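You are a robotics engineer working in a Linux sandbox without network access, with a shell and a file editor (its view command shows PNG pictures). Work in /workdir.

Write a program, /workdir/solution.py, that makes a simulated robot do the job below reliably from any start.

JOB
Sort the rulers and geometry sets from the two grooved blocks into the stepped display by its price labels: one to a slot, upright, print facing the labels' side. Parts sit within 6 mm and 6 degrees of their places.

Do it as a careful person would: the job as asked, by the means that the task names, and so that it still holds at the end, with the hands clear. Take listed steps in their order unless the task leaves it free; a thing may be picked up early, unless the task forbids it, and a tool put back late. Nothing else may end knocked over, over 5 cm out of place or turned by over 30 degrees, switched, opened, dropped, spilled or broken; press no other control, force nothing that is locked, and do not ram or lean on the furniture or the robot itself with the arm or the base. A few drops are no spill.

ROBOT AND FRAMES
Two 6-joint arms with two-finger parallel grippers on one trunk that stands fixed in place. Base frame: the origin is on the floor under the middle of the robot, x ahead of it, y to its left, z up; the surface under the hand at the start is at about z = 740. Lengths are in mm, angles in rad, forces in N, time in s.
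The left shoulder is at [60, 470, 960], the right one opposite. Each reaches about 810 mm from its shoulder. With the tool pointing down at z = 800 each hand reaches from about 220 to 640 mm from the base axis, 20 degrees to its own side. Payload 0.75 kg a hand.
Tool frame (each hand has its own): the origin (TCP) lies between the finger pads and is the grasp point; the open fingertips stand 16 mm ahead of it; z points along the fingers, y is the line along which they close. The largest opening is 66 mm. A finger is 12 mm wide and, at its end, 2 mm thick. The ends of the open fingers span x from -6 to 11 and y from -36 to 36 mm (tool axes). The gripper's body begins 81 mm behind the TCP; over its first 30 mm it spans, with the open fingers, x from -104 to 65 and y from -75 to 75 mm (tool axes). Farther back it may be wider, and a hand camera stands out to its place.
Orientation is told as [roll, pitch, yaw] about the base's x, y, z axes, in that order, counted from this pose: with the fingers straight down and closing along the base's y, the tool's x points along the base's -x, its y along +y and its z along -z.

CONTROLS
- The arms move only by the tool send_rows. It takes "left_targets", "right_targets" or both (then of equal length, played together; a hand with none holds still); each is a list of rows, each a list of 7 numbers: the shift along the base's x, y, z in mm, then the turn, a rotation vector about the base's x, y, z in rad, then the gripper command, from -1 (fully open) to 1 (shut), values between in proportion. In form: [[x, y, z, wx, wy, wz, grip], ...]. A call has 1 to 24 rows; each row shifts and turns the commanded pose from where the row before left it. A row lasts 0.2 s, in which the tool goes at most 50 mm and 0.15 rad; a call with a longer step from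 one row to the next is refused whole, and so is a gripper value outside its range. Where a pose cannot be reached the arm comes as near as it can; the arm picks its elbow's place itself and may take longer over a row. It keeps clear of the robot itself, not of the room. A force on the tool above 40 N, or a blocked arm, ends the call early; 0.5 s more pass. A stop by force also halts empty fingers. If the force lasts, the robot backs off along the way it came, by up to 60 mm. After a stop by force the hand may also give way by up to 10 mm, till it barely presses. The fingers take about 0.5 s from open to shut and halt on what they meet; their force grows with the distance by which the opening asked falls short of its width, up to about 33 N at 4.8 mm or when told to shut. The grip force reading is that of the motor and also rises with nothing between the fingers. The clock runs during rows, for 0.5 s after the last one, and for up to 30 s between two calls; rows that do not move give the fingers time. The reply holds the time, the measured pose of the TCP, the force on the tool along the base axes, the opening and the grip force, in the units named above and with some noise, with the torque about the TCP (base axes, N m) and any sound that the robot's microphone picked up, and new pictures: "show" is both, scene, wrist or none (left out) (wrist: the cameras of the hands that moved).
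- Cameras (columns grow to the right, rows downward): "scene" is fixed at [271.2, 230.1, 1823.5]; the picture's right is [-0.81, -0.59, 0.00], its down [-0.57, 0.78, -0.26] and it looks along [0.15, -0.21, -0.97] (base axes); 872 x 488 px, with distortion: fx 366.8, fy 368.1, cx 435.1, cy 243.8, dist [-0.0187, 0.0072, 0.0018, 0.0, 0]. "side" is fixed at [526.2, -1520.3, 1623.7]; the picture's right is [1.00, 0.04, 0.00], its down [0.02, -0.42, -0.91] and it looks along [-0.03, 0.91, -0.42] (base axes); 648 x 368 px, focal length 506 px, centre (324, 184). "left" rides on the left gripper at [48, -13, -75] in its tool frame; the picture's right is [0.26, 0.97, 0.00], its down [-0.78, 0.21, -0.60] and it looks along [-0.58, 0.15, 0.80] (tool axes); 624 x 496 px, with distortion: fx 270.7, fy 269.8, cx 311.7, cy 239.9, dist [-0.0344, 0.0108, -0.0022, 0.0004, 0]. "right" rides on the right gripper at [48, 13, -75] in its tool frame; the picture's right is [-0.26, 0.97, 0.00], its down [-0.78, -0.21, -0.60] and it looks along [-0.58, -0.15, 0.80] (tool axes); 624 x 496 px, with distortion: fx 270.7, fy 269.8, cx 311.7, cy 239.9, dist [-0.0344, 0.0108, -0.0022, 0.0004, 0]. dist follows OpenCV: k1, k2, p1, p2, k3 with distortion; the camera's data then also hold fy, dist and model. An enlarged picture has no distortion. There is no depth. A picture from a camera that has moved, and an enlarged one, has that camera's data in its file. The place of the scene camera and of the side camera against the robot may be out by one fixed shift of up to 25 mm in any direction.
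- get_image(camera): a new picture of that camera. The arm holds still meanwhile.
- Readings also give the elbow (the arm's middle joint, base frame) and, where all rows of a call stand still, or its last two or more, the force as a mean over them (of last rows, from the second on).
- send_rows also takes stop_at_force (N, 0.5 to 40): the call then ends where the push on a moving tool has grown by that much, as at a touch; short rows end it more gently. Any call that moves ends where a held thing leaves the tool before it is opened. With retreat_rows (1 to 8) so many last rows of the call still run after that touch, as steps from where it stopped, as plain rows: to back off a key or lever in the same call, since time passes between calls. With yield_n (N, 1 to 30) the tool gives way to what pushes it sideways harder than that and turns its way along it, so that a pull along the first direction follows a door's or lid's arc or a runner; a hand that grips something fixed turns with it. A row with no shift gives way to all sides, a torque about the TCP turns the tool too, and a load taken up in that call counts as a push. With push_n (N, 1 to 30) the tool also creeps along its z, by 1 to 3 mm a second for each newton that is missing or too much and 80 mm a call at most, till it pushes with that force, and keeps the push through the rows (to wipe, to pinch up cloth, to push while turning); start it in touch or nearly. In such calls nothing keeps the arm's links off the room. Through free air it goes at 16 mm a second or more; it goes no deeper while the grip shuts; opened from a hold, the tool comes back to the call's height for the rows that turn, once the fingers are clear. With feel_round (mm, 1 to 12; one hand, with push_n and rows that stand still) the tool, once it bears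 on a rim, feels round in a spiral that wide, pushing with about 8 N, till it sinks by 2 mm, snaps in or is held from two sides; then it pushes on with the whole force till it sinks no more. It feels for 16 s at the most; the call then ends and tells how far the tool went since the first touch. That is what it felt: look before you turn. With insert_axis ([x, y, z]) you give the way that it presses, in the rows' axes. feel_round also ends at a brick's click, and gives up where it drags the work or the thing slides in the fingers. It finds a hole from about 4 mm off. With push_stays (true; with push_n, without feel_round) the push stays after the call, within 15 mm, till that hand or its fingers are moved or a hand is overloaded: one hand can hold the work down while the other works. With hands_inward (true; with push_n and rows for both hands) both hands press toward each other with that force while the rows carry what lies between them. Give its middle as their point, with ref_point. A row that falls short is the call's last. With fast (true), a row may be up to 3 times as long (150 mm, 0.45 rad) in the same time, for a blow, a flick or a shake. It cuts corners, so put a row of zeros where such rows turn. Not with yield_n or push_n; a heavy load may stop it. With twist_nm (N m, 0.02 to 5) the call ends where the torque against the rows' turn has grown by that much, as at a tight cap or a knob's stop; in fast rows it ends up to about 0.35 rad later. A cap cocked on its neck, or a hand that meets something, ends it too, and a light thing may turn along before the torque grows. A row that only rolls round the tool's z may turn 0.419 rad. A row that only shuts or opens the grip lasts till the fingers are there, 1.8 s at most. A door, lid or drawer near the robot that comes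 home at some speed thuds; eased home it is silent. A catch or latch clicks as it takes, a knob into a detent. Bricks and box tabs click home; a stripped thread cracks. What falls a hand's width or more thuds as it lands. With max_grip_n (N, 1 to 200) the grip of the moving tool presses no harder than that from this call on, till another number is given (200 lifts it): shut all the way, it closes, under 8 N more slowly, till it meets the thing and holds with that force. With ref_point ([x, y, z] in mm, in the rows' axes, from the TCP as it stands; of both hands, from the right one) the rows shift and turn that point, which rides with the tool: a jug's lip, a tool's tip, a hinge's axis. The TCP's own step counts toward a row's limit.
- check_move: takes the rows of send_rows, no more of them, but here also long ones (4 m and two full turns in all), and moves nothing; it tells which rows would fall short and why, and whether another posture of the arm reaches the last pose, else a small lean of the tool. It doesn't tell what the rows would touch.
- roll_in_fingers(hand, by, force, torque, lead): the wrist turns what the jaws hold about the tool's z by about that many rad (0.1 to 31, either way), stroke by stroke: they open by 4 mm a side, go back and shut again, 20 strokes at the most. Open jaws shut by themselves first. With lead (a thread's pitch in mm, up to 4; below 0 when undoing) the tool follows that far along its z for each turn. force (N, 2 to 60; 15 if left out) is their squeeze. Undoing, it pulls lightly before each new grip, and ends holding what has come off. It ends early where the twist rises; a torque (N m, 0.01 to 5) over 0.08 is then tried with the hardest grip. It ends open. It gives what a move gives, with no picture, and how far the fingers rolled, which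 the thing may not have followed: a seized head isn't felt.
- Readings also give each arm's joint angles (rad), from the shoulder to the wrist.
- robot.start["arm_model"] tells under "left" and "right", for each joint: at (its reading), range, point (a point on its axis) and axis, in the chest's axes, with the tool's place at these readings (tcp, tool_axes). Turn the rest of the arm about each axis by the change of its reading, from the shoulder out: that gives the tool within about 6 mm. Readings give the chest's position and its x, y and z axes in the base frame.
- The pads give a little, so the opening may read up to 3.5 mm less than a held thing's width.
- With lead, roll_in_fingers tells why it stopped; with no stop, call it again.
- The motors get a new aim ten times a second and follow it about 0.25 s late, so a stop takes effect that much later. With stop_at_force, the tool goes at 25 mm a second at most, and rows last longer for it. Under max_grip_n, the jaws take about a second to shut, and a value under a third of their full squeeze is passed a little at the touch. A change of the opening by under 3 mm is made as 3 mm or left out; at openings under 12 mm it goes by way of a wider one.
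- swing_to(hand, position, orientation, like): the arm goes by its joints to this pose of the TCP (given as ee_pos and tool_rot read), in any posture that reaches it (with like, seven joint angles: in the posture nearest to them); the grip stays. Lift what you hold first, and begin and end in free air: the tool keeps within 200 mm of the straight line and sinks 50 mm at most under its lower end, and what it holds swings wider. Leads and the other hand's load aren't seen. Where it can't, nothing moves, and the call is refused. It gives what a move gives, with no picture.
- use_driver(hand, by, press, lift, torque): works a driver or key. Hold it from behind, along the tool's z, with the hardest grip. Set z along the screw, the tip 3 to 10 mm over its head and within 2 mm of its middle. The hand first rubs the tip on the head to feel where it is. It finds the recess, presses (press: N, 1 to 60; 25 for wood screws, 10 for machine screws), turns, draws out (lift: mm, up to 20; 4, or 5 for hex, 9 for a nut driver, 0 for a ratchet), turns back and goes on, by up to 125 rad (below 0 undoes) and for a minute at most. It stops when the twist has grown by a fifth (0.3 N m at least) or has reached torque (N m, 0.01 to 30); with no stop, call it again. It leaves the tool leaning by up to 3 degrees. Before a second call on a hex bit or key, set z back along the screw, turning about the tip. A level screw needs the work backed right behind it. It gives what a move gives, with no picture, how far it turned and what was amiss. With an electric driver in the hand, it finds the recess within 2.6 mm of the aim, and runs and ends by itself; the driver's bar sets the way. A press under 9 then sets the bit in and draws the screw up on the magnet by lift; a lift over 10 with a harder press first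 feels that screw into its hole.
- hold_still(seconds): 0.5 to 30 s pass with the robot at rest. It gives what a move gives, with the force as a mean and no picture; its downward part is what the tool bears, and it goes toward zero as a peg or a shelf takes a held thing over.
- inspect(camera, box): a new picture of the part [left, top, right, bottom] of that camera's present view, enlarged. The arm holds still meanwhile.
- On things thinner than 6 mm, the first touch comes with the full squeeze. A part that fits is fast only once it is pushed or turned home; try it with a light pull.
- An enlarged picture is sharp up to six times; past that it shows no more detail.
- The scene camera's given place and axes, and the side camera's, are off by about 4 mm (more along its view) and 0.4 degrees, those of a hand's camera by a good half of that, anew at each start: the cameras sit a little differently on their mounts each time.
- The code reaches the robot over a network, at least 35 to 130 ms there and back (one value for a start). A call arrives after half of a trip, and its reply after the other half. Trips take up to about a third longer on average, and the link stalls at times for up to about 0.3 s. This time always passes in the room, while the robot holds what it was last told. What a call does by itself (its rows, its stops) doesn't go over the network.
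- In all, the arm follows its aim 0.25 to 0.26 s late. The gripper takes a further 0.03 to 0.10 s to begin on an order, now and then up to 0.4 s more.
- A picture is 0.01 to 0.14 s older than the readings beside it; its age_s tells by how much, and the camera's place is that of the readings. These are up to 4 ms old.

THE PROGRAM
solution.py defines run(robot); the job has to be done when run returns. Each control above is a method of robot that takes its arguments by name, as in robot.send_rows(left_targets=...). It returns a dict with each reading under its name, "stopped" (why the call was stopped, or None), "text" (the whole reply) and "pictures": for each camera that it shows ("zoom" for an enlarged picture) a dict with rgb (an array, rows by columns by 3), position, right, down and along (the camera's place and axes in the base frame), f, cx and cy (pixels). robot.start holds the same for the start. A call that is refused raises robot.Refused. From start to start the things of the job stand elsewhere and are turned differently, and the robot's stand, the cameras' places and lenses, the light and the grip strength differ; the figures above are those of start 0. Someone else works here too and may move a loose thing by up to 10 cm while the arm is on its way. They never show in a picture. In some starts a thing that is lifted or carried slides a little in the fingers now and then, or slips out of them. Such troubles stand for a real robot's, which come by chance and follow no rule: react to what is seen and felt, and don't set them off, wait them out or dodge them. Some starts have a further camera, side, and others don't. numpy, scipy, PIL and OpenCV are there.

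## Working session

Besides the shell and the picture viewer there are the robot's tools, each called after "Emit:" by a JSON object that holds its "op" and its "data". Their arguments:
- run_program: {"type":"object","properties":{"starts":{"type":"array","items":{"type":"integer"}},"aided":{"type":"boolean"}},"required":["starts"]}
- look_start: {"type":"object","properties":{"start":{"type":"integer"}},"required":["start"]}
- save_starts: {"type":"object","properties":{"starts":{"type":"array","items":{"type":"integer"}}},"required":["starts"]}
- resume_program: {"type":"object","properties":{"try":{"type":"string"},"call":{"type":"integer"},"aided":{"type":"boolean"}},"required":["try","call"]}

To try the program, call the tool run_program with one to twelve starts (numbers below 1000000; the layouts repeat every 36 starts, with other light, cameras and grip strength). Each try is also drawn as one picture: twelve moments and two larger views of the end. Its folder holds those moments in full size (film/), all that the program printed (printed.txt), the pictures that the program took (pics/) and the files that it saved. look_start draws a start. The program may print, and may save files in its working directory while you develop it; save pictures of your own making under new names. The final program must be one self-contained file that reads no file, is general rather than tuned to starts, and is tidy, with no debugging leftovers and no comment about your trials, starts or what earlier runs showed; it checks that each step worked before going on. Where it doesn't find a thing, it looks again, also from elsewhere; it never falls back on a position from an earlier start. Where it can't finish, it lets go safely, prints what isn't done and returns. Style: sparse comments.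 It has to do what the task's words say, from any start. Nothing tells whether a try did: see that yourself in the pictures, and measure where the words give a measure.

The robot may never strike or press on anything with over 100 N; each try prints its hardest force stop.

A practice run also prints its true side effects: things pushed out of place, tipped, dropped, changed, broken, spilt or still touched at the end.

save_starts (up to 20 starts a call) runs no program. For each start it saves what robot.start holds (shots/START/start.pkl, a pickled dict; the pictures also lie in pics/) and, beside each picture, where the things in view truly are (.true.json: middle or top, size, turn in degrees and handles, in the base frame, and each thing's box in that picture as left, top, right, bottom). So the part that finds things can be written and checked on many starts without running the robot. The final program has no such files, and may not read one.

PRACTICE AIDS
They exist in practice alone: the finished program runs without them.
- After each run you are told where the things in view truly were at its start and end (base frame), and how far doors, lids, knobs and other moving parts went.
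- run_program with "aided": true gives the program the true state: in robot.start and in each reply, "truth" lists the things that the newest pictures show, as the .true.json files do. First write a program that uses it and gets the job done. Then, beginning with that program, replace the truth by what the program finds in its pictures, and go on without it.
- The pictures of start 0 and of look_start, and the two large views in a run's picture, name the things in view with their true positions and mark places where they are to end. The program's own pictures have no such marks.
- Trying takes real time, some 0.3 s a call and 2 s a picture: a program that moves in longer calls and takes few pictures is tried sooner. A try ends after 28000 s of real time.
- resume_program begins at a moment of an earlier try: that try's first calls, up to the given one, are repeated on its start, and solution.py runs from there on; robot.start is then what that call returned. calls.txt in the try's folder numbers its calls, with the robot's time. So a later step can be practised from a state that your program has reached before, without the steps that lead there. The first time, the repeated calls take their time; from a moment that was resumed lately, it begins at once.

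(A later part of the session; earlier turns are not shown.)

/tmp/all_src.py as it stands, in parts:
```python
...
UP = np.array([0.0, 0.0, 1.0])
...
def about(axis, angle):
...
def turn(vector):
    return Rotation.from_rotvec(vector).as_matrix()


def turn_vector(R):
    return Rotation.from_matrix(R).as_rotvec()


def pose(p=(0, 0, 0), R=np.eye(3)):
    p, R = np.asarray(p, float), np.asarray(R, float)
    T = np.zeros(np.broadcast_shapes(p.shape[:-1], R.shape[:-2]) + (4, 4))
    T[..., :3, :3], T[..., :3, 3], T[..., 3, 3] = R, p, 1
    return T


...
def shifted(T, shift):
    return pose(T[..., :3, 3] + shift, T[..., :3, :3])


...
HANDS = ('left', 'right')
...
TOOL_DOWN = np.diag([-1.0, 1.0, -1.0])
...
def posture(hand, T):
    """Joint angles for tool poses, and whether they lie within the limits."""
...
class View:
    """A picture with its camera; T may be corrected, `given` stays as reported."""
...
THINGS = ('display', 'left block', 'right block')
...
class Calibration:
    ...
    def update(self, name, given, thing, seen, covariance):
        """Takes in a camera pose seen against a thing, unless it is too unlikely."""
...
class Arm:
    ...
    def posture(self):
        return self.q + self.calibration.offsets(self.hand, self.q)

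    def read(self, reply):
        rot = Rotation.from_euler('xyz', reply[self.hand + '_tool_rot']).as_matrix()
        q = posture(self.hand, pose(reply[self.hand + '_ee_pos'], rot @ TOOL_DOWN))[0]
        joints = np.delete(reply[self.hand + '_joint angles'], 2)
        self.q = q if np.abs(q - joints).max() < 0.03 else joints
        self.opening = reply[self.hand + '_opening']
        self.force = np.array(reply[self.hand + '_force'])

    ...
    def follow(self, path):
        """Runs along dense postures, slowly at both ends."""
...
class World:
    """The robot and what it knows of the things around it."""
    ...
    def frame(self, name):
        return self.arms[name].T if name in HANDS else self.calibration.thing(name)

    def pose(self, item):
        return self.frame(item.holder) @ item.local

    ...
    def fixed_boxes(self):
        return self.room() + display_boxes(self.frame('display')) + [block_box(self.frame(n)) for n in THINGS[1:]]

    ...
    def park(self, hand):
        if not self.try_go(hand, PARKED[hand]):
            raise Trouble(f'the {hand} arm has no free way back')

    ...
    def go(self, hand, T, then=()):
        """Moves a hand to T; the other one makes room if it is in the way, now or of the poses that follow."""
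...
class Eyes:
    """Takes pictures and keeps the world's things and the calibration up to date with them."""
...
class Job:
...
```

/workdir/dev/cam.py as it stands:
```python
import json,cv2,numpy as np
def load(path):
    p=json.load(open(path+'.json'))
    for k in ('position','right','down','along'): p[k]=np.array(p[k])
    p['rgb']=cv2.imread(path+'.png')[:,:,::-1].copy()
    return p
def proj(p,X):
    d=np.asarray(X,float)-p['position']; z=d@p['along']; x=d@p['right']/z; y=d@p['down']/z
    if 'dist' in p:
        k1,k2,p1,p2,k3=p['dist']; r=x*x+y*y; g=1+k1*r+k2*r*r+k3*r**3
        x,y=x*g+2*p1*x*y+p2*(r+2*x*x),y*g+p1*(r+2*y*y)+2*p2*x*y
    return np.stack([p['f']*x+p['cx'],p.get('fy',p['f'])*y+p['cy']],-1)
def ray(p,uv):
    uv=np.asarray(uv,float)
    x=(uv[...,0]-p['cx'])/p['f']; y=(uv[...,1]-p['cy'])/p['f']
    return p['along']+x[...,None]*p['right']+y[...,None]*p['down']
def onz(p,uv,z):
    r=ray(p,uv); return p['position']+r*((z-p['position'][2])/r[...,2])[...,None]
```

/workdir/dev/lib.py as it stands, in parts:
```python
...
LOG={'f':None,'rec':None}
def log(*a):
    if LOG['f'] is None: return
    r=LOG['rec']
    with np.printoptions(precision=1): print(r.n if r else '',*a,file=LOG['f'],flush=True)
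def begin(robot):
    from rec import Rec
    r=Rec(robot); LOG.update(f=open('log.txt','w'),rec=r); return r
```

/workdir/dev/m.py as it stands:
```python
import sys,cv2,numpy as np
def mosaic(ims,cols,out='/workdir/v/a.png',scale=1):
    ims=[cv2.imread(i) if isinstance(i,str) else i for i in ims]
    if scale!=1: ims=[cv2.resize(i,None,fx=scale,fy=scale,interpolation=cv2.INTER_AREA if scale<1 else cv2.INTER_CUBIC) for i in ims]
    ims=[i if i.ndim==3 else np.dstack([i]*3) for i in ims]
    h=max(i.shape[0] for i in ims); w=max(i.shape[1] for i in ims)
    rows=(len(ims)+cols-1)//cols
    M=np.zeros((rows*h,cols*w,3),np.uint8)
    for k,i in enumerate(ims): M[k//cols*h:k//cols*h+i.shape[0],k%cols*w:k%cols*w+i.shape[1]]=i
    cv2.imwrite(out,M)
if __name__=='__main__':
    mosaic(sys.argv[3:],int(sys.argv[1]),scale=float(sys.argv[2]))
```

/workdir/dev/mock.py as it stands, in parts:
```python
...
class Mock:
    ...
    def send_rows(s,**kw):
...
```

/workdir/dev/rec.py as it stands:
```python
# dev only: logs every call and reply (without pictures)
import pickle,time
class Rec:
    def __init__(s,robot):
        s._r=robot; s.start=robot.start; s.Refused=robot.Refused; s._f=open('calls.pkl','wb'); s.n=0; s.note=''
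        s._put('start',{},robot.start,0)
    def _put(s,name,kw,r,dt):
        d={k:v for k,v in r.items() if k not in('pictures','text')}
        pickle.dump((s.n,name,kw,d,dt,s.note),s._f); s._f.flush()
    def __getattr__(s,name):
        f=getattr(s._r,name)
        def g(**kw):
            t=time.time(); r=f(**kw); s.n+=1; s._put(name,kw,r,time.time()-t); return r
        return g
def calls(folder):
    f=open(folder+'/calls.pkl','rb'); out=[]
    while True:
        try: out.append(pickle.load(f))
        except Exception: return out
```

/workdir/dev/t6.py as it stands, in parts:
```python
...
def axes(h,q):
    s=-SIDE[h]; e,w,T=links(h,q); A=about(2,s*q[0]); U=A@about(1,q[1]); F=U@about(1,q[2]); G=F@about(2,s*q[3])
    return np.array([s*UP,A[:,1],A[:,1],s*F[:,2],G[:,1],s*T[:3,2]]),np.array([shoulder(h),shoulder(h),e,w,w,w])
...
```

View /workdir/runs/013_start10/film.png

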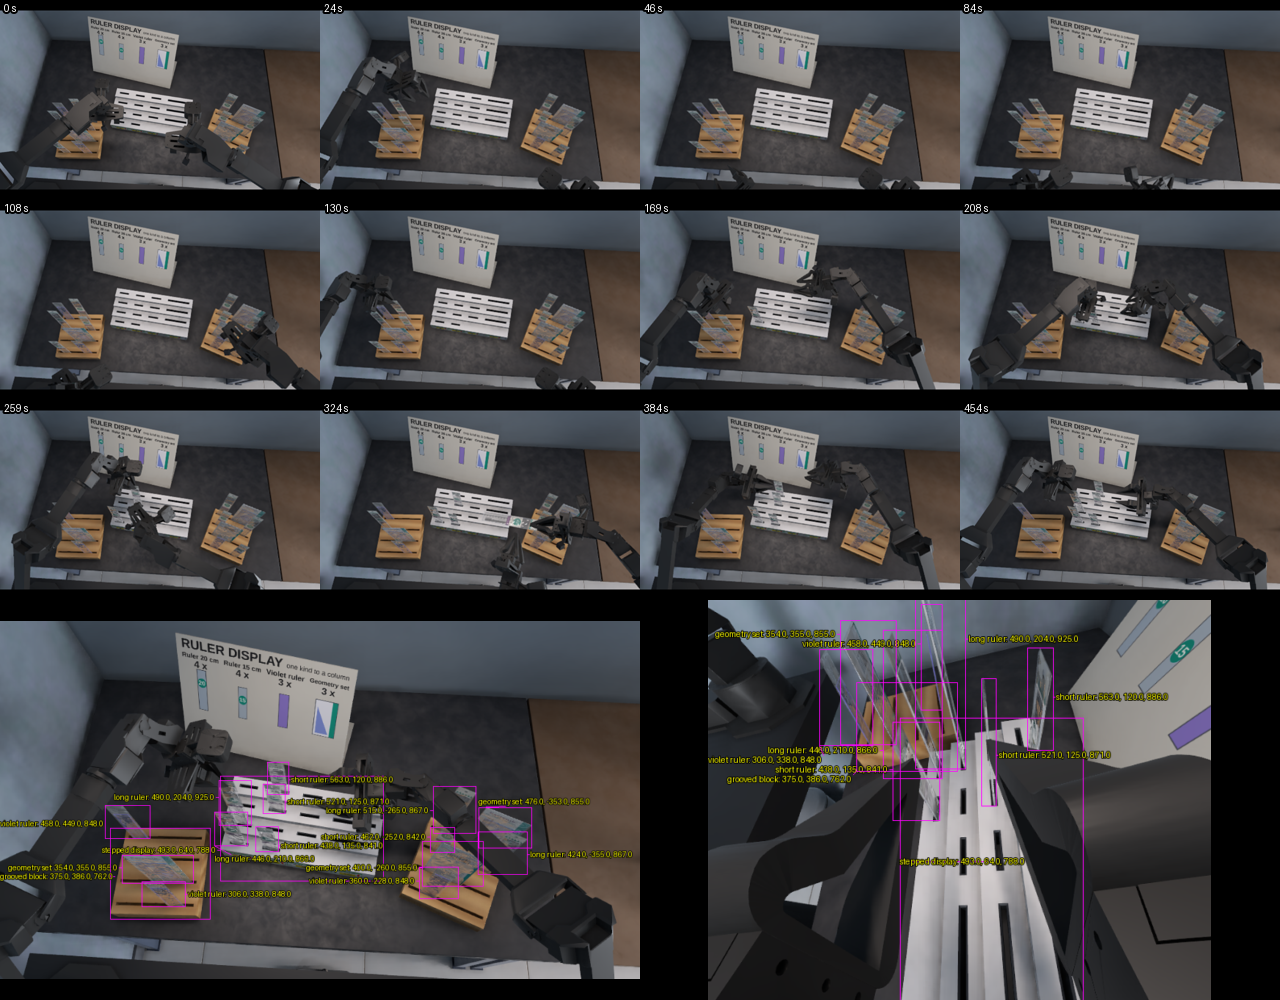

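```bash
cd /workdir/runs; ls 013_start10/pics | grep png | tail -8 | tr '\n' ' '; grep -A22 "^305 match" 013_start10/log.txt | cut -c1-120; grep -v "^[0-9]* foot" 013_start13/log.txt | grep -v "^ " | tail -22 | cut -c1-130; cd 013_start10/pics; python ../../../dev/m.py 2 1 $(ls *zoom.png *right.png | sort | tail -4)
```

```text
288_zoom.png 301_zoom.png 308_right.png 332_zoom.png 342_zoom.png 343_zoom.png 345_right.png 346_zoom.png 305 match right display True 0.5 (0.8857142857142857, 124) 0
306 hover long ruler (0, 1) [-0.2  1.1 53.1]
306 watch 287 [5.6]
307 drive right 16 [ 1.  -2.4  2. ] [  3. -21.   7. -54. -30.  60.] 19 24
308 match right display True 0.5 (0.9461077844311377, 158) 1
309 hover long ruler (0, 1) [-0.2  1.2 53.1]
309 foot [-0.2  1.2 53.1]
310 drive left 2 [ 0.1 -0.1  1.8] [-1. -1. -2.  4.  1. -5.] 11 24
310 foot [ 0.9  1.  50.8]
311 drive left 2 [-0.4  0.8 -1.5] [-1. -1.  7.  0. -3. -3.] 19 24
311 foot [-1.  -0.9 45.2]
312 drive left 2 [-0.7  0.2 -0.3] [ 1. -2.  3. -2.  1.  1.] 22 17
312 foot [-0.8 -1.  40.9]
313 drive left 2 [-1.5  0.1 -1.8] [-1. -1.  9.  6. -0. -7.] 21 19
313 foot [ 0.8 -2.9 37.5]
314 drive left 2 [ 0.5 -0.3  0.8] [-3. -1.  3. 10. -4. -1.] 20 39
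314 foot [ 2.3  0.6 36.7]
315 drive left 2 [-0.7 -1.1  1.7] [-0. -1. -0.  9.  2.  1.] 23 37
315 foot [ 3.  -1.1 36.8]
316 drive left 2 [-1.4 -2.2  1.5] [ 5. -2. -1.  1.  1.  3.] 24 41
316 foot [ 2.6 -0.9 36.8]
317 drive left 2 [-0.9 -2.   1.4] [ 4. -2. -1.  1. -1. -1.] 24 49
317 foot [ 2.4  0.3 36.7]
167 drive right 2 [0.2 0.3 2.1] [-0. -2. -1. -3. -1.  3.] 24 27
168 drive right 2 [-0.8 -1.3 -3.9] [ 1.  2.  8. -2.  5.  3.] 24 26
171 drive right 2 [ 1.4 -1.1 -3.8] [-3.  5.  2. -3. -3. -2.] -19 -30
172 drive right 2 [-0.6  1.1 -0.5] [ 2.  2. -3.  1. -0.  0.] -24 -34
173 drive right 2 [-0.7 -0.2  1.3] [ 1. -5.  6. -1. -1.  3.] -24 -27
174 drive right 2 [-0.9  0.5 -1.8] [ 2.  3.  2. -3.  1. -2.] -21 -26
175 match left display True 0.9 (0.9385474860335196, 168) 0
175 MOVE violet ruler 11 (2, 1) ['R30/-18f', 'L-75/-95']
178 drive right 27 [-1.4 -0.7 11.4] [ 10.   1. -60. -70.  84. 110.] 19 25
179 drive right 2 [ 0.6 -0.7 -0.1] [-1.  0. -1. -4. -0.  7.] 24 24
180 drive right 2 [-1.1  1.  -1.5] [ 2.  3.  2.  5. -0. -4.] 24 19
181 drive right 1 [-0.6  1.   1. ] [ 3. -3.  1.  2. -2. -3.] -18 -22
182 drive right 1 [-0.3  0.2  1.1] [-0. -2. -1.  2.  3. -4.] 19 22
183 match right right block True 1.1 (1.0, 80) 1
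184 drive right 2 [-1.4  0.  -0.8] [-2.  0.  3.  9.  4. -6.] 21 22
185 drive right 2 [-1.1  0.5 -1.3] [ 2.  1.  3.  4. -2. -6.] 22 26
186 drive right 2 [-0.6  0.1 -0.3] [ 2.  0. -1. -5.  2. 11.] 22 27
186 arrived True
187 grip right 0.2
187 Traceback (most recent call last):
lib.Trouble: the violet ruler is not between the fingers
```

View /workdir/v/a.png

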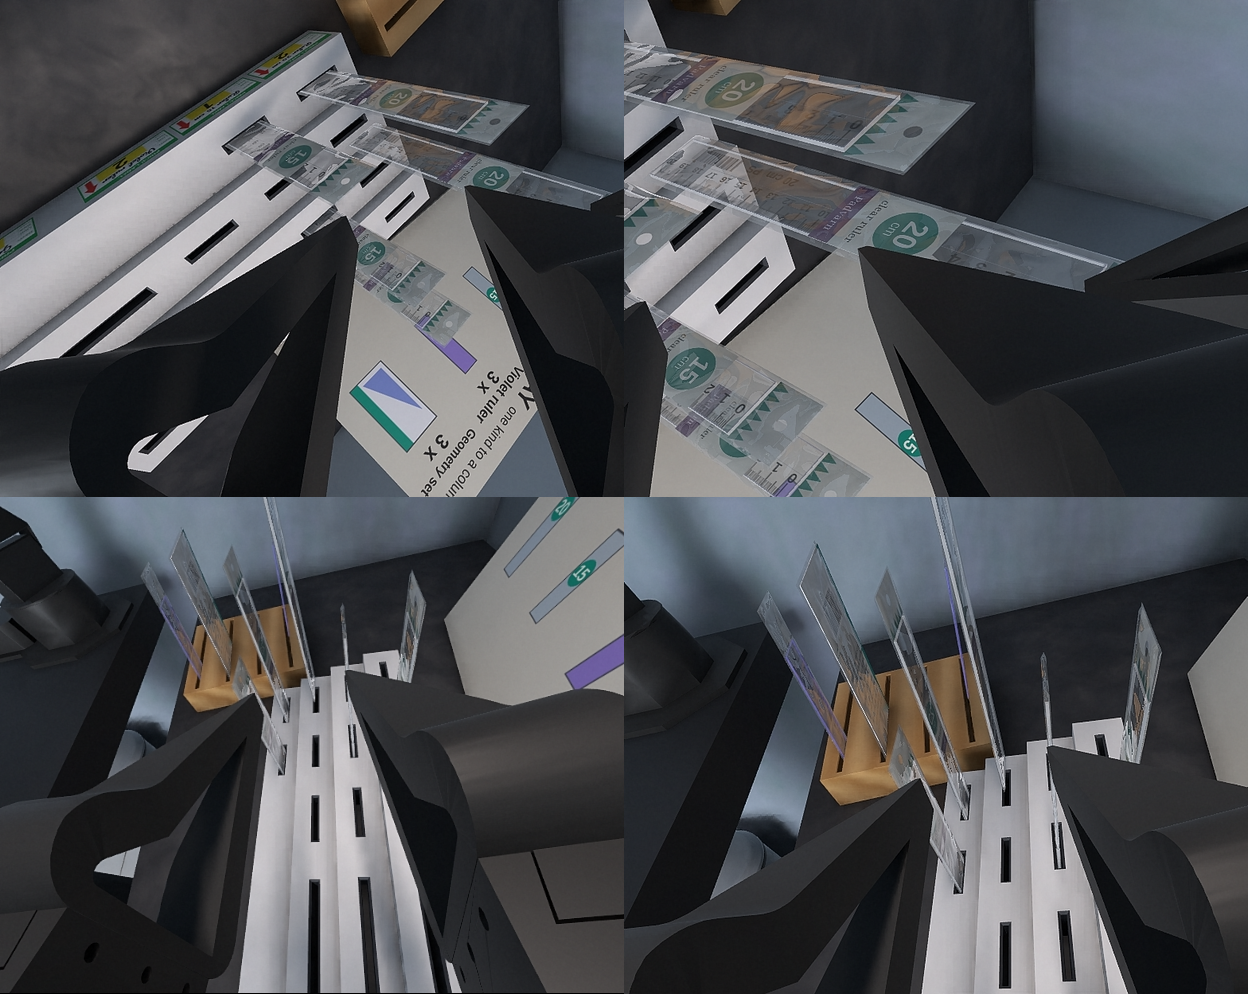

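```bash
cd /workdir/dev; cat > t15.py <<'E'
from lib import *
from rec import calls
from t6 import axes
def series(folder):
    C=calls(folder); out={h:[] for h in HANDS}; cmd={}; last={}
    for n,name,kw,r,dt,note in C:
        if 'left_ee_pos' not in r: continue
        for h in HANDS:
            T=pose(r[h+'_ee_pos'],Rotation.from_euler('xyz',r[h+'_tool_rot']).as_matrix()@TOOL_DOWN); q=posture(h,T)[0]
            ax,pt=axes(h,q); tau=np.r_[(np.cross(ax,(pt[5]-pt)/1000)@r[h+'_force'])[:3],(ax@r[h+"_wrist_torque"])[3:]]
            if name=='start': cmd[h]=T
            rows=kw.get(h+'_targets')
            if rows:
                c0=cmd[h]
                for x in rows: cmd[h]=pose(cmd[h][:3,3]+x[:3],turn(x[3:6])@cmd[h][:3,:3])
                # increments applied to the last reading
                D=pose(last[h]['T'][:3,3]+cmd[h][:3,3]-c0[:3,3],cmd[h][:3,:3]@c0[:3,:3].T@last[h]['T'][:3,:3])
                out[h].append(dict(n=n,rows=len(rows),q0=last[h]['q'],q=q,tau0=last[h]['tau'],tau=tau,dc=posture(h,D)[0]-last[h]['q'],s=posture(h,cmd[h])[0]-q,t=r['time_s'],t0=last[h]['t'],cart=np.r_[T[:3,3]-cmd[h][:3,3],turn_vector(T[:3,:3]@cmd[h][:3,:3].T)*1e3],j=np.delete(r[h+'_joint angles'],2),open=r[h+'_opening'],gf=r[h+'_gripper_force'],g=rows[-1][6]))
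            last[h]=dict(T=T,q=q,tau=tau,t=r['time_s'])
    return out
if __name__=='__main__':
    np.set_printoptions(formatter={'float':lambda x:f'{x:4.0f}'})
    S=series('/workdir/runs/013_start10')
    for o in S['left']:
        if 76<=o['n']<=97 or 297<=o['n']<=314: print(o['n'],'dc',o['dc']*1e3,'dq',(o['q']-o['q0'])*1e3,'s',o['s']*1e3,'tau',o['tau']*[10,10,10,100,100,100])
    for f in ('013_start10','013_start13'):
        S=series('/workdir/runs/'+f)
        for h in HANDS:
            g=None
            for o in S[h]:
                if o['g']!=g: print((o['n'],round(33*(1-o['g'])),o['open'],o['gf'],round(o['t']-o['t0'],1)),end=' ')
                g=o['g']
            print()
E
python t15.py
```

```text
77 dc [ 383  165 -194   -6  -53  235] dq [ 384  128 -189  -17  -65  242] s [   7   -3   17   -8  -28   -8] tau [  -4  -21  -16   -5   39    0]
78 dc [ -11  -45   21    7  -17  -18] dq [  -3   -0   13    4  -10  -15] s [  -1  -49   26   -4  -36  -11] tau [   2   31   -6  -10   17   -0]
85 dc [  -2   -2   18    4  -16   -9] dq [  -0    1    4   -0   -5   -5] s [  -1  -43   33    0  -40  -15] tau [   1   22  -16  -16   44    0]
86 dc [   1   39    5    4   -3   -3] dq [  -2    1   15    9  -13  -12] s [   1   -7   25   -5  -31   -7] tau [  -0  -22  -18  -13   40   -4]
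87 dc [   6    6   11   -5  -10    2] dq [   3    4   11   -1  -11   -0] s [   4   -5   24   -9  -30   -5] tau [  -2  -16  -15   11   17    2]
88 dc [  -6    4   16   -1  -14  -13] dq [  -4    6   14    1   -9  -17] s [   3   -7   25  -10  -36   -1] tau [  -1  -21  -16   -2   41    7]
89 dc [   6    0   12    1  -12    3] dq [  -0    3   13    4  -13   -1] s [   9  -10   24  -13  -35    3] tau [  -7  -20   -8   -4   38   -8]
90 dc [   3    1   20   -1  -20  -14] dq [   4    1   16   -2  -18   -4] s [   8   -9   27  -12  -37   -7] tau [  -8  -22  -18   14   39    3]
91 dc [  -6    6   22   10  -23  -18] dq [  -0    4   23    5  -27  -13] s [   2   -7   25   -6  -33  -12] tau [   2  -21  -16  -13   41    0]
92 dc [  -0    8   21    4  -23  -19] dq [   0    4   22    4  -21  -21] s [   1   -2   24   -5  -34  -10] tau [   3  -24  -18   -9   40   -1]
93 dc [  -1   10   19    4  -22  -13] dq [  -1   11   15    6  -21   -9] s [   1   -2   27   -7  -35  -13] tau [   2  -22  -18    8   40   -3]
95 dc [   0    0    0   -0    0   -0] dq [  -1    4   -0   -0    1   -2] s [   2   -7   27   -6  -36  -11] tau [  -0  -20   -9  -10   -8    0]
96 dc [ -16  -56  -29   -9   41   11] dq [ -13  -15  -19   -7   35    8] s [  -0  -49   21   -9  -30   -8] tau [   7   36   21   -0  -36    5]
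97 dc [ -18  -15  -20   -5   40    5] dq [ -19  -16  -24   -1   42    0] s [   0  -47   22  -13  -31   -4] tau [   5   38   22   10  -41   -4]
297 dc [-413  156 -806 1083  192 -2394] dq [-424  207 -907 1113  265 -2336] s [   1  -15   29   -9  -12  -29] tau [   2  -14   13  -15  -37   10]
298 dc [ 406  138  318 -120 -366 -981] dq [ 404  181  307 -113 -343 -988] s [   4  -54   35   -9  -39  -17] tau [  -6   32  -13   -0   38    4]
299 dc [  -7  -18   31    1  -34  -18] dq [  -4  -15   31    4  -38  -21] s [   1  -57   34  -12  -35  -13] tau [   2   34  -13  -12   43    2]
300 dc [   5  -21   31   -4  -33  -17] dq [   1  -19   24   -2  -29  -18] s [   5  -58   41  -14  -38  -12] tau [  -5   33  -14    9   40    8]
301 dc [   1   -2    7    6   -0    5] dq [   3   -1    2    2    0   -0] s [   4  -59   44  -11  -39   -7] tau [  -0   33  -11  -16    9   -2]
302 dc [  -6   -1    4   -6   -1    4] dq [  -1   -1    8   -5   -3   10] s [  -1  -59   40  -12  -36  -13] tau [  -3   35  -10   14   36   -2]
303 dc [  -0    6  -14    5    8   -6] dq [  -2   -0   -0   -0    0   -1] s [   0  -53   28   -6  -29  -19] tau [   8   39   25  -12  -42   -2]
304 dc [   6    8   -4    3    2   -5] dq [   2   -1   -4    2    2  -10] s [   4  -43   29   -5  -29  -14] tau [   1   19   15  -12  -21    5]
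310 dc [  -6   23   23    2  -16   -4] dq [  -3    2   12    2   -7   -7] s [   0  -21   44   -8  -39  -14] tau [   4  -21  -16  -15   30   -3]
311 dc [   6    2   10   -6   -8    1] dq [  -0   -0   17   -3  -11   -2] s [   6  -19   37  -11  -36  -10] tau [   1  -21  -11   10   26    3]
312 dc [   1    1   18    7  -16  -12] dq [   2   -0   14   -1  -13   -5] s [   5  -18   41   -3  -39  -17] tau [  -3  -13  -14  -13   41    2]
313 dc [  -6    2    6    2   -6   -4] dq [  -2    1   13    9   -6  -11] s [   1  -17   34   -9  -38  -10] tau [   3  -15  -14  -13   45    2]
314 dc [   6    1   11   -6   -9    1] dq [  -2    0    4    4  -13   -0] s [   8  -16   41  -19  -35   -9] tau [ -12  -39  -35  -17   40    3]
(1, 66, 66.0, 0.1, 1.8) (56, 22, 22.1, 0.1, 4.3) (66, 0, 1.7, 32.6, 1.2) (95, 14, 13.5, 0.0, 1.2) (100, 22, 21.4, 0.0, 1.2) (114, 0, 1.7, 33.1, 1.1) (146, 14, 13.5, 0.1, 1.2) (152, 22, 21.4, 0.2, 1.1) (163, 0, 1.7, 33.2, 1.2) (195, 14, 13.5, 0.0, 1.2) (222, 34, 33.7, 0.0, 1.1) (237, 0, 1.7, 32.7, 1.1) (268, 14, 13.5, 0.0, 1.2) (274, 22, 21.4, 0.1, 1.3) (286, 0, 1.7, 33.1, 1.1) 
(2, 66, 66.0, 0.1, 1.2) (201, 22, 22.1, 0.0, 1.2) (213, 0, 1.7, 33.1, 1.2) (238, 34, 33.7, 0.0, 1.1) 
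(1, 66, 66.0, 0.1, 1.6) (78, 34, 34.0, 0.1, 1.2) (92, 0, 3.2, 23.1, 1.2) (122, 14, 14.3, 0.2, 1.3) 
(2, 66, 66.0, 0.0, 1.6) (62, 22, 21.4, 0.1, 4.7) (70, 0, 3.2, 22.9, 1.2) (93, 34, 34.2, 0.1, 1.2) (127, 22, 22.3, 0.0, 1.1) (136, 0, 3.2, 22.7, 1.2) (170, 14, 14.3, 0.1, 1.3) (176, 22, 22.3, 0.0, 1.3) (187, 0, 0.2, 22.5, 1.1) 
```

```bash
cd /workdir/dev; cat > t16.py <<'E'
from t15 import *
O=[]
for f in ('013_start10','013_start13','012_start10'):
    S=series('/workdir/runs/'+f)
    O+=[o for h in HANDS for o in S[h] if o['rows']<=2 and np.abs(o['dc']).max()<.08]
print(len(O))
X=np.array([o['dc']-(o['q']-o['q0']) for o in O]); Y=np.array([o['tau']-o['tau0'] for o in O]); TAU=np.array([o['tau'] for o in O]); DQ=np.array([o['q']-o['q0'] for o in O])
for j in range(6):
    k=(X[:,j]@Y[:,j])/(X[:,j]@X[:,j]); k2=(Y[:,j]@Y[:,j])/(X[:,j]@Y[:,j])
    up=DQ[:,j]>.006; dn=DQ[:,j]<-.006
    print(j,'kp',round(k,1),round(k2,1),'tau up',TAU[up,j].mean().round(3),TAU[up,j].std().round(3),'dn',TAU[dn,j].mean().round(3),TAU[dn,j].std().round(3))
# continuing motion: same band edge before and after
for j in (1,2,3,4,5):
    thr=[0,1.2,1.0,.08,.28,.04][j]; m=(DQ[:,j]*TAU[:,j]<0)&(np.abs(DQ[:,j])>.004)&(np.array([o['tau0'][j] for o in O])*np.sign(TAU[:,j])>thr)&(np.abs(TAU[:,j])>thr)
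    print(j,m.sum(),'dc-dq rms',(X[m,j].std()*1e3).round(1),'mean*sign',((X[m,j]*np.sign(DQ[m,j])).mean()*1e3).round(1))
# cartesian residual in calls where joints 1,2,4 keep sliding
np.set_printoptions(formatter={'float':lambda x:f'{x:5.1f}'})
S=series('/workdir/runs/013_start10')
p=None
for o in S['left']:
    if 136<=o['n']<=145 or 186<=o['n']<=194 or 255<=o['n']<=267: print(o['n'],o['cart'],'q2,q4',o['q'][[2,4]],'tau',(o['tau']*[10,10,10,100,100,100]).astype(int))
E
python t16.py
```

```text
338
0 kp -95.5 -291.6 tau up -0.446 0.208 dn 0.453 0.233
1 kp -125.9 -152.8 tau up -2.049 0.42 dn 3.247 0.634
2 kp -136.1 -375.1 tau up -1.421 0.839 dn 1.726 0.861
3 kp -13.0 -111.5 tau up -0.111 0.084 dn 0.108 0.081
4 kp -38.2 -119.9 tau up -0.334 0.122 dn 0.342 0.103
5 kp -1.8 -65.7 tau up -0.001 0.042 dn 0.013 0.046
1 137 dc-dq rms 3.2 mean*sign -0.5
2 139 dc-dq rms 4.7 mean*sign -1.1
3 70 dc-dq rms 4.6 mean*sign -2.3
4 128 dc-dq rms 4.1 mean*sign -0.5
5 14 dc-dq rms 5.4 mean*sign -3.4
136 [  1.5   0.1   6.6  17.4  -6.8   2.6] q2,q4 [  1.1   1.6] tau [  0 -23 -12  10  42  -2]
137 [ -1.8  -1.8   3.6  21.9  -0.5  -0.9] q2,q4 [  1.1   1.6] tau [  0 -17  10   0 -28  -5]
138 [ -1.1  -2.4   4.1  20.7  -0.6   1.9] q2,q4 [  1.1   1.5] tau [  0 -15 -15   3  41   4]
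139 [  0.5  -0.8   2.6  22.3  -2.2   4.1] q2,q4 [  1.1   1.5] tau [ -3 -16 -17  10  44   6]
140 [ -0.8  -2.8   2.0  22.9  -5.3  -2.7] q2,q4 [  1.1   1.5] tau [ -3 -14 -15 -11  35  -1]
141 [ -0.9  -3.2   4.7  16.0  -3.7  -0.9] q2,q4 [  1.1   1.5] tau [  0 -25 -15   1  41   2]
142 [ -0.5  -1.0   6.1  15.6  -3.9  -2.9] q2,q4 [  1.2   1.5] tau [  0 -22 -17  11  35  -3]
143 [ -1.3  -2.7   5.9  15.6  -5.9 -11.1] q2,q4 [  1.2   1.4] tau [  5 -27 -15   3  29   0]
144 [  0.6  -1.3   6.7  16.1  -4.3  -3.2] q2,q4 [  1.2   1.4] tau [  3 -24 -17  13  33  -2]
186 [  0.0  -3.2   4.1  -7.0  19.0  -9.5] q2,q4 [  0.8   1.5] tau [  0 -16 -13  -1  36  -1]
187 [  2.4  -3.9 -20.2  16.2  62.3  -4.7] q2,q4 [  0.8   1.5] tau [ -1  34   0 -15  35   3]
188 [  1.8  -3.3 -20.4  17.8  62.3  -7.8] q2,q4 [  0.9   1.4] tau [  0  35 -11 -11  42   1]
189 [  2.8  -1.1 -14.4  12.4  47.5  -2.8] q2,q4 [  0.9   1.4] tau [ -7  18 -13 -15  44   0]
190 [  0.6  -2.8 -10.1   5.4  37.8 -10.9] q2,q4 [  0.9   1.4] tau [ -4  11 -12 -16  38   1]
191 [ -0.7  -1.9   1.2  -1.8  24.1 -11.2] q2,q4 [  1.0   1.4] tau [  5 -15 -16  -6  32  -5]
192 [  1.4   1.0   3.1   1.8  21.3  -4.3] q2,q4 [  1.0   1.3] tau [ -3 -18 -16 -10  37   1]
193 [ -0.2  -1.4   3.7  -1.9  19.2 -10.0] q2,q4 [  1.0   1.3] tau [ -4 -27 -13 -23  37  -9]
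255 [  1.5  -0.8   4.3  -8.7   9.0 -16.5] q2,q4 [  1.1   1.5] tau [ -2 -25 -12  -2  23   4]
256 [  0.4  -0.8   1.1  -9.9  12.4 -15.3] q2,q4 [  1.1   1.5] tau [ -6 -18 -12 -20  38   1]
257 [ -1.4  -4.0  -0.6  -5.3  26.2 -15.4] q2,q4 [  1.1   1.5] tau [  9 -26  12  18 -35   6]
258 [ -1.7  -3.8  -0.1  -0.5  11.8 -15.0] q2,q4 [  1.1   1.5] tau [  0 -15  -7 -15  13   2]
259 [  0.6  -0.9  -0.7  -3.1  13.4  -7.7] q2,q4 [  1.1   1.5] tau [ -1 -23  10  14 -36  -1]
260 [  0.8  -2.5   1.7  -8.1  14.4  -9.6] q2,q4 [  1.1   1.5] tau [  0 -24  -7  11  -8   6]
261 [ -0.0  -3.7   2.0  -4.8   9.5 -16.7] q2,q4 [  1.1   1.5] tau [  4 -25  -5  13 -11   3]
262 [  0.3  -1.3  -0.3   2.1  17.5 -12.3] q2,q4 [  1.1   1.5] tau [ -3 -25  -1 -14 -20   3]
263 [ -0.6  -3.0   0.2   0.4  14.3 -14.7] q2,q4 [  1.1   1.5] tau [  7 -24  -6 -14 -39   8]
264 [  0.5  -0.1   0.2  -3.7  17.0  -7.6] q2,q4 [  1.1   1.5] tau [  2 -24  12  12 -44  -5]
265 [ -1.1  -0.2   1.5  -4.7  15.9  -9.8] q2,q4 [  1.1   1.5] tau [ -2 -22   0  -6  20   0]
266 [ -3.1  -3.6  -0.6  -4.8  10.3 -15.0] q2,q4 [  1.1   1.5] tau [  6 -24  14  10 -24  -1]
```

```bash
cd /workdir; cp solution.py dev/stub_job.txt; cat > solution.py <<'E'
import sys,traceback; sys.path.insert(0,'/workdir/dev')
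from lib import *
def run(robot):
    r=begin(robot); w=World(r); a=w.arms['left']; h='left'
    for x in w.arms.values(): x.follow(posture(x.hand,shifted(x.T,np.linspace(0,1120-x.T[2,3],12)[:,None]*UP))[0])
    w.park('right')
    def send(rows,tag,**k):
        r.note=tag; return r.send_rows(left_targets=rows,**k)
    for g,k in ((1,{}),(-.8,{}),(.9,{}),(.95,{}),(1,{}),(-.6,{}),(1,dict(max_grip_n=8)),(1,dict(max_grip_n=200)),(-.6,{})):
        x=send([[0]*6+[g]]*2,'grip',**k); log(g,k,x['left_opening'],x['left_gripper_force'],x['time_s'])
    T=pose([450,230,1130],about(2,0.0)@about(0,np.radians(-45))@about(2,np.pi/2)@TOOL_DOWN)
    if not posture(h,T)[1]: T=T@pose(R=about(2,np.pi))
    log(posture(h,T)); a.grip=-.6
    def row(p,q=(0,0,0)): return [*p,*q,-.6]
    tests={'A':lambda i:[row([0,0,-4])],'B':lambda i:[row([0,0,-2])]*2,'C':lambda i:[row([0,0,-2],[0,.001,0])]*2,'D':lambda i:[row([0,0,-2],[1e-5,0,0])]*2,
           'E':lambda i:[row([0,0,-4])]+[row([0,0,0])]*2,'F':lambda i:[row([0,0,-1])]*4,'G':lambda i:[row([.5,0,-2])]*2,'H':lambda i:[row([(1,0,0,-1,0,0)[i%6]*2,0,-2])]*2}
    for name,f in tests.items():
        a.read(r.send_rows(left_targets=[row([0,0,0])])); r.note='go'; w.go(h,T)
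        send([row([0,0,-12])]*3,'pre')
        for i in range(12): send(f(i),name)
E
```

```text
(no output)
```

Emit:
{"op": "run_program", "data": {"starts": [10], "aided": true}}

```text
start 10: the program ran to its end; ended at 144 s after 132 calls; force stops 0; side effects: none; picture: runs/014_start10/film.png
truly, at the start (base frame, mm): stepped display middle [493.0, 64.0, 788.0], turned -97.0 degrees; long ruler middle [515.0, -265.0, 867.0], turned -111.0 degrees; short ruler middle [462.0, -252.0, 842.0], turned -111.0 degrees; long ruler middle [424.0, -355.0, 867.0], turned -111.0 degrees; short ruler middle [327.0, -312.0, 842.0], turned 69.0 degrees; violet ruler middle [360.0, -228.0, 848.0], turned -111.0 degrees; geometry set middle [476.0, -353.0, 855.0], turned -111.0 degrees; long ruler middle [462.0, 369.0, 867.0], turned -88.0 degrees; short ruler middle [409.0, 337.0, 842.0], turned -88.0 degrees; violet ruler middle [458.0, 449.0, 848.0], turned -88.0 degrees; geometry set middle [400.0, -260.0, 855.0], turned 69.0 degrees; long ruler middle [408.0, 442.0, 867.0], turned 92.0 degrees; short ruler middle [302.0, 433.0, 842.0], turned -88.0 degrees; violet ruler middle [306.0, 338.0, 848.0], turned 92.0 degrees; geometry set middle [354.0, 355.0, 855.0], turned -88.0 degrees; grooved block middle [375.0, 386.0, 762.0], turned -88.0 degrees
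truly, at the end (base frame, mm): stepped display middle [493.0, 64.0, 788.0], turned -97.0 degrees; long ruler middle [515.0, -265.0, 867.0], turned -111.0 degrees; short ruler middle [462.0, -252.0, 842.0], turned -111.0 degrees; long ruler middle [424.0, -355.0, 867.0], turned -111.0 degrees; short ruler middle [327.0, -312.0, 842.0], turned 69.0 degrees; violet ruler middle [360.0, -228.0, 848.0], turned -111.0 degrees; geometry set middle [476.0, -353.0, 855.0], turned -111.0 degrees; long ruler middle [462.0, 369.0, 867.0], turned -88.0 degrees; short ruler middle [409.0, 337.0, 842.0], turned -88.0 degrees; violet ruler middle [458.0, 449.0, 848.0], turned -88.0 degrees; geometry set middle [400.0, -260.0, 855.0], turned 69.0 degrees; long ruler middle [408.0, 442.0, 867.0], turned 92.0 degrees; short ruler middle [302.0, 433.0, 842.0], turned -88.0 degrees; violet ruler middle [306.0, 338.0, 848.0], turned 92.0 degrees; geometry set middle [354.0, 355.0, 855.0], turned -88.0 degrees; grooved block middle [375.0, 386.0, 762.0], turned -88.0 degrees
```

```bash
cd /workdir/dev; grep -v drive ../runs/014_start10/log.txt; cat > /tmp/c.py <<'E'
import sys; sys.path.insert(0,'/workdir/dev')
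from t15 import *
C={c[0]:c[5] for c in calls('/workdir/runs/014_start10')}
S=series('/workdir/runs/014_start10')['left']
np.set_printoptions(formatter={'float':lambda x:f'{x:4.1f}'})
for t in 'ABCDEFGH':
    O=[o for o in S if C[o['n']]==t][:12]
    c=np.array([o['cart'] for o in O]); foot=c[:,:3]+np.cross(c[:,3:]/1e3,[0,0,-220])
    print(t,'step rms',np.diff(c,axis=0).std(0),'foot x',foot[:,0]-foot[0,0],'y',foot[:,1]-foot[0,1])
O=[o for o in S if C[o['n']]=='B'][:12]
for o in O: print(o['s']*1e3,(o['j']-o['q'])*1e3,o['tau']*[1,1,1,10,10,10])
E
python /tmp/c.py
```

```text
4 1 {} 0.0 25.3 7.2
5 -0.8 {} 59.7 0.0 8.6
6 0.9 {} 3.6 0.0 9.7
7 0.95 {} 2.3 0.1 11.1
8 1 {} 0.0 25.5 12.1
9 -0.6 {} 52.8 0.1 13.2
10 1 {'max_grip_n': 8} 0.0 3.7 17.1
11 1 {'max_grip_n': 200} 0.0 3.7 18.1
12 -0.6 {} 53.1 0.0 19.4
12 (array([0.2, 0.1, 1.3, 0.8, 1.5, 1.8]), np.True_)
A step rms [ 0.7  0.2  1.0  0.8  2.0  1.6] foot x [ 0.0  0.1 -0.7 -0.7 -1.9 -1.4 -1.7 -1.2 -3.3 -3.5 -1.4 -1.8] y [ 0.0 -0.4 -0.1  0.2  0.4  0.1  0.1  0.3  0.3  0.2  0.2 -0.1]
B step rms [ 0.5  0.2  0.9  0.9  1.3  2.2] foot x [ 0.0 -0.1 -0.9 -0.2 -0.4 -0.5  0.4  0.2 -1.4 -1.2 -0.5 -0.8] y [ 0.0  0.6  0.3  0.4  0.1 -0.1 -0.4 -0.4 -0.5 -0.1 -0.4 -0.2]
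C step rms [ 0.5  0.3  1.1  1.6  2.1  3.0] foot x [ 0.0 -0.7 -0.3  0.3 -0.4 -1.0 -0.4 -0.3  0.3  0.3  0.5  1.8] y [ 0.0  0.0  0.7  0.7  0.5  0.3  0.0  0.1 -0.2 -1.8 -1.5 -1.7]
D step rms [ 0.7  0.2  0.8  0.8  1.6  2.5] foot x [ 0.0  0.7 -0.3  1.0 -0.0  0.4 -0.0  1.0  1.5  0.8 -0.9 -0.3] y [ 0.0 -0.3  0.1 -0.2 -0.1 -0.1 -0.1 -0.8 -0.9 -1.0 -0.3 -0.4]
E step rms [ 0.4  0.1  0.9  1.3  2.2  1.4] foot x [ 0.0  1.2  1.1  1.0  0.3  1.4  0.2  0.1  0.6  0.5 -0.6  0.5] y [ 0.0 -0.6 -0.6 -0.6 -0.4 -1.0 -0.8 -0.9 -0.8 -1.0 -0.5 -1.0]
F step rms [ 0.4  0.2  1.1  0.7  2.0  1.4] foot x [ 0.0  0.3 -1.4  0.1  1.0  0.3  0.4  0.3 -0.1 -0.1 -0.5 -0.6] y [ 0.0  0.2  0.5  0.1 -0.6 -0.7 -0.5 -0.4 -0.6 -0.5 -0.3 -0.5]
G step rms [ 0.5  0.6  1.0  1.4  2.2  1.9] foot x [ 0.0  0.2 -0.4 -0.2 -0.8  0.5  1.1  1.2  2.6  2.2  2.0  2.0] y [ 0.0 -0.1 -0.2 -0.3 -0.2 -0.7 -0.9  0.4 -0.2  0.0 -0.5 -0.9]
H step rms [ 1.4  0.3  2.4  1.7  5.7  2.8] foot x [ 0.0  3.4  4.6  4.8  4.8  3.8  2.7  5.1  5.2  5.6  5.2  5.9] y [ 0.0 -0.7 -0.9 -0.3 -0.3  0.1 -0.8 -1.7 -1.3 -0.5 -0.5 -0.3]
[-6.4  3.8 25.8 29.6 -12.7 -35.3] [ 0.6 -0.3 -1.2  0.8  0.0 -0.7] [-0.1 -2.1 -1.8 -1.1  3.8  0.3]
[-6.7  4.4 23.9 31.8 -10.1 -38.9] [ 0.4  1.0 -0.7  2.9  0.6 -2.8] [-0.0 -1.8 -1.6 -1.5  4.3  0.2]
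[-6.5  3.7 19.7 29.7 -9.7 -33.8] [ 0.5 -1.1  1.6  0.7 -0.1 -1.1] [-0.1 -2.0 -1.8 -1.4  3.9  0.1]
[-6.3  5.3 24.0 31.1 -11.4 -37.5] [ 0.7 -1.2  0.7  0.8 -2.0 -2.4] [ 0.2 -2.0 -1.8 -1.3  3.9 -0.1]
[-6.6  7.5 19.1 30.0 -6.9 -38.1] [ 0.4  1.3 -1.1  1.4  0.4 -1.4] [-0.6 -2.2 -1.9 -1.3  4.0  0.1]
[-7.0  7.2 20.5 30.2 -8.6 -38.0] [ 0.1 -1.0  2.5  1.2 -0.5 -0.8] [-0.5 -2.0 -1.7 -1.8  4.0 -0.1]
[-7.1  4.4 24.1 30.6 -8.7 -39.0] [-0.1 -0.9  2.5  0.0 -1.0 -1.2] [-0.3 -1.9 -1.7 -1.0  4.4 -0.1]
[-7.4  6.3 21.3 30.6 -6.1 -40.2] [-0.4  0.7  1.3  1.5  0.3 -2.8] [-0.4 -2.3 -1.9 -1.1  4.3  0.2]
[-7.2  8.7 17.8 29.3 -8.2 -39.2] [-0.2  0.7 -0.4 -0.5  0.8 -1.2] [ 0.1 -1.8 -1.8 -1.3  3.9  0.1]
[-7.3 10.4 16.3 30.6 -7.2 -38.0] [-0.3  1.8  0.2  1.1  0.4 -0.3] [-0.1 -2.1 -1.7 -1.7  4.3  0.1]
[-7.6  9.2 22.8 31.9 -10.4 -42.4] [-0.6 -1.2  0.9  1.5 -1.3 -2.1] [-0.4 -2.3 -1.9 -1.3  4.0  0.1]
[-7.1  9.5 21.0 31.7 -10.8 -39.9] [-0.1  0.2 -0.5  1.4 -0.2 -2.9] [-0.3 -2.6 -2.1 -1.3  3.9  0.1]
```

```bash
cd /workdir/runs/013_start13; ls film | tail -4 | tr '\n' ' '; ls pics | grep png | tail -3;  python ../../dev/m.py 2 1 $(ls film/*.png | tail -1) pics/$(ls pics | grep png | tail -1)
```

```text
08_196s.png 09_231s.png 10_280s.png 11_321s.png 200_zoom.png
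206_left.png
215_right.png
```

```bash
cd /workdir/runs/013_start13; python - <<'E'
import cv2
a=cv2.imread('film.png'); print(a.shape); cv2.imwrite('/workdir/v/a.png',a[600:])
E
```

```text
(1000, 1280, 3)
```

View /workdir/v/a.png

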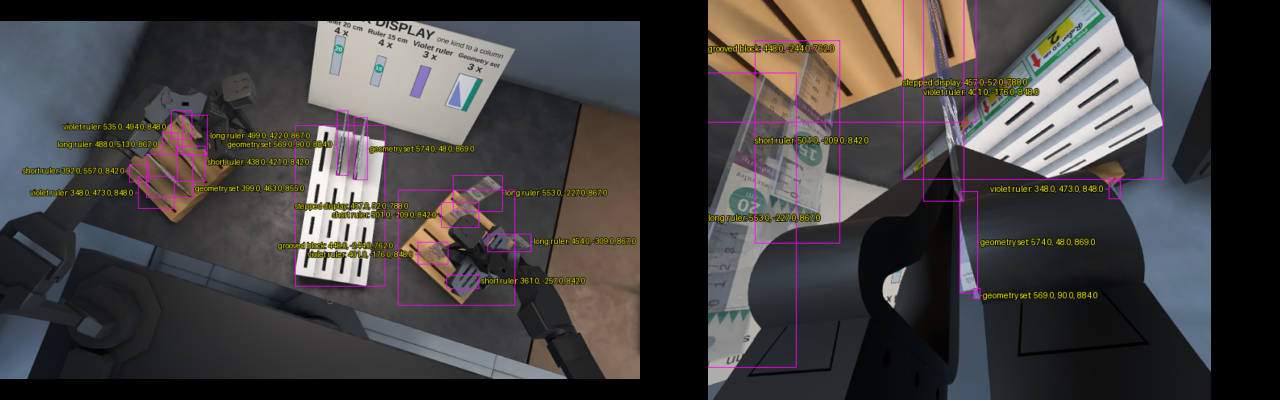

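```bash
cd /workdir/dev; cp stub_job.txt ../solution.py; cat >> lib.py <<'E'
# dev: record every view with the state of the world
VIEWS=[]
def state(w): return dict(things={n:w.frame(n) for n in THINGS},tools={h:w.frame(h) for h in HANDS},items=[(i.kind,i.holder,w.pose(i),i.slot) for i in w.items],fixed=w.fixed_boxes() if w.sign is not None else [])
def dump(kind,view,w,**k):
    if LOG['f'] is None: return
    with open('views.pkl','ab') as f: pickle.dump(dict(what=kind,n=LOG['rec'].n,pic=LOG.get('pic',-1),camera=view.camera,T=view.T,given=view.given,balls=view.balls,**state(w),**k),f)
if 'Eyes' in globals():
    _ph,_ma=Eyes.photograph,Eyes.match
    def _photograph(s,*a,**k):
        v=_ph(s,*a,**k); LOG['pic']=v.pic=LOG.get('pic',-1)+1; dump('photo',v,s.world,caller=sys._getframe(1).f_code.co_name+'/'+sys._getframe(2).f_code.co_name); return v
    def _match(s,v,thing,*a,**k):
        r=_ma(s,v,thing,*a,**k); dump('match',v,s.world,thing=thing,ok=r,of=v.pic); return r
    Eyes.photograph,Eyes.match=_photograph,_match
def picture(f):
    j=json.load(open(f[:-4]+'.json')); j=j.get('camera',j) if isinstance(j.get('camera'),dict) else j
    return j
def pic_files(folder): return sorted(glob.glob(folder+'/pics/*.png'),key=lambda f:int(os.path.basename(f).split('_')[0]))
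E
python - <<'E'
import sys; sys.path.insert(0,'/workdir/dev')
from lib import *
F=pic_files('/workdir/runs/013_start10'); print(len(F),[os.path.basename(f) for f in F[:9]]); print(open(F[-1][:-4]+'.json').read()); print(open(F[-2][:-4]+'.json').read())
E
cat cam.py
```

```text
65 ['000_scene.png', '000_left.png', '000_right.png', '000_side.png', '006_scene.png', '007_zoom.png', '008_zoom.png', '009_zoom.png', '012_left.png']
{"position": [505.3, -39.5, 1071.5], "right": [0.9768, -0.1212, -0.1765], "down": [-0.2022, -0.7926, -0.5753], "along": [-0.0702, 0.5976, -0.7987], "f": 378.1, "cx": 376.4, "cy": 342.6, "age_s": 0.034}
{"position": [505.3, -39.5, 1071.5], "right": [0.9769, -0.1211, -0.1761], "down": [-0.2019, -0.7928, -0.5752], "along": [-0.07, 0.5974, -0.7989], "f": 270.7, "cx": 311.7, "cy": 239.9, "fy": 269.8, "dist": [-0.0344, 0.0108, -0.0022, 0.0004, 0], "model": "radial", "age_s": 0.024}
import json,cv2,numpy as np
def load(path):
    p=json.load(open(path+'.json'))
    for k in ('position','right','down','along'): p[k]=np.array(p[k])
    p['rgb']=cv2.imread(path+'.png')[:,:,::-1].copy()
    return p
def proj(p,X):
    d=np.asarray(X,float)-p['position']; z=d@p['along']; x=d@p['right']/z; y=d@p['down']/z
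    if 'dist' in p:
        k1,k2,p1,p2,k3=p['dist']; r=x*x+y*y; g=1+k1*r+k2*r*r+k3*r**3
        x,y=x*g+2*p1*x*y+p2*(r+2*x*x),y*g+p1*(r+2*y*y)+2*p2*x*y
    return np.stack([p['f']*x+p['cx'],p.get('fy',p['f'])*y+p['cy']],-1)
def ray(p,uv):
    uv=np.asarray(uv,float)
    x=(uv[...,0]-p['cx'])/p['f']; y=(uv[...,1]-p['cy'])/p['f']
    return p['along']+x[...,None]*p['right']+y[...,None]*p['down']
def onz(p,uv,z):
    r=ray(p,uv); return p['position']+r*((z-p['position'][2])/r[...,2])[...,None]
```

```bash
cd /workdir/dev; cat >> lib.py <<'E'
def run_pics(folder): return [f[:-4] for f in pic_files(folder) if not os.path.basename(f).startswith('000_')]
class Replay:
    class Refused(Exception): pass
    def __init__(s,folder):
        from rec import calls
        s.C=calls(folder); s.k=0; s.P=run_pics(folder); s.start=dict(s.C[0][3],pictures={c:load(f'{folder}/pics/000_{c}') for c in ('scene','left','right')})
    def __getattr__(s,name):
        def g(**kw):
            s.k+=1
            if s.k>=len(s.C): raise EOFError
            n,nm,k,r,dt,note=s.C[s.k]; assert nm==name,(s.k,nm,name); r=dict(r)
            if name in('get_image','inspect'): r['pictures']={'zoom' if name=='inspect' else kw['camera']:load(s.P.pop(0))}
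            return r
        return g
def views(folder):
    """dumped records; each with its View (.T as estimated)"""
    f=open(folder+'/views.pkl','rb'); P=run_pics(folder); out=[]
    while True:
        try: d=pickle.load(f)
        except Exception: break
        if d['what']=='photo': d['file']=P[d['pic']]; d['ok']=None; out.append(d)
        elif d['what']=='match': out[d['of']].update({k:v for k,v in d.items() if k not in('what','n','pic')})
    return out
def view_of(d):
    v=View(load(d['file']),d['balls']); v.T=d['T']; v.camera=d['camera']; return v
E
cat > replay.py <<'E'
from lib import *
for folder in sys.argv[1:]:
    folder='/workdir/runs/'+folder; os.makedirs('/tmp/rp',exist_ok=True); os.chdir('/tmp/rp'); os.system('rm -f *'); LOG['pic']=-1
    try: Job(begin(Replay(folder))).run(14)
    except (Trouble,EOFError) as e: print(repr(e))
    os.system(f'cp views.pkl {folder}/')
E
python replay.py 013_start10 013_start13; cat > /tmp/c.py <<'E'
import sys; sys.path.insert(0,'/workdir/dev')
from lib import *
V=[d for f in ('013_start10',) for d in views('/workdir/runs/'+f) if 'block_views' in d['caller']]
print(len(V)); mosaic([d['file']+'.png' for d in V[:9]],3,scale=.75)
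E
python /tmp/c.py
```

```text
Trouble('the left arm was stopped: stopped in row 2 (left hand): the force on the tool passed its limit at 40 N (the readings are from after the stop); the commanded pose is now the measured one')
Trouble('the violet ruler is not between the fingers')
10
```

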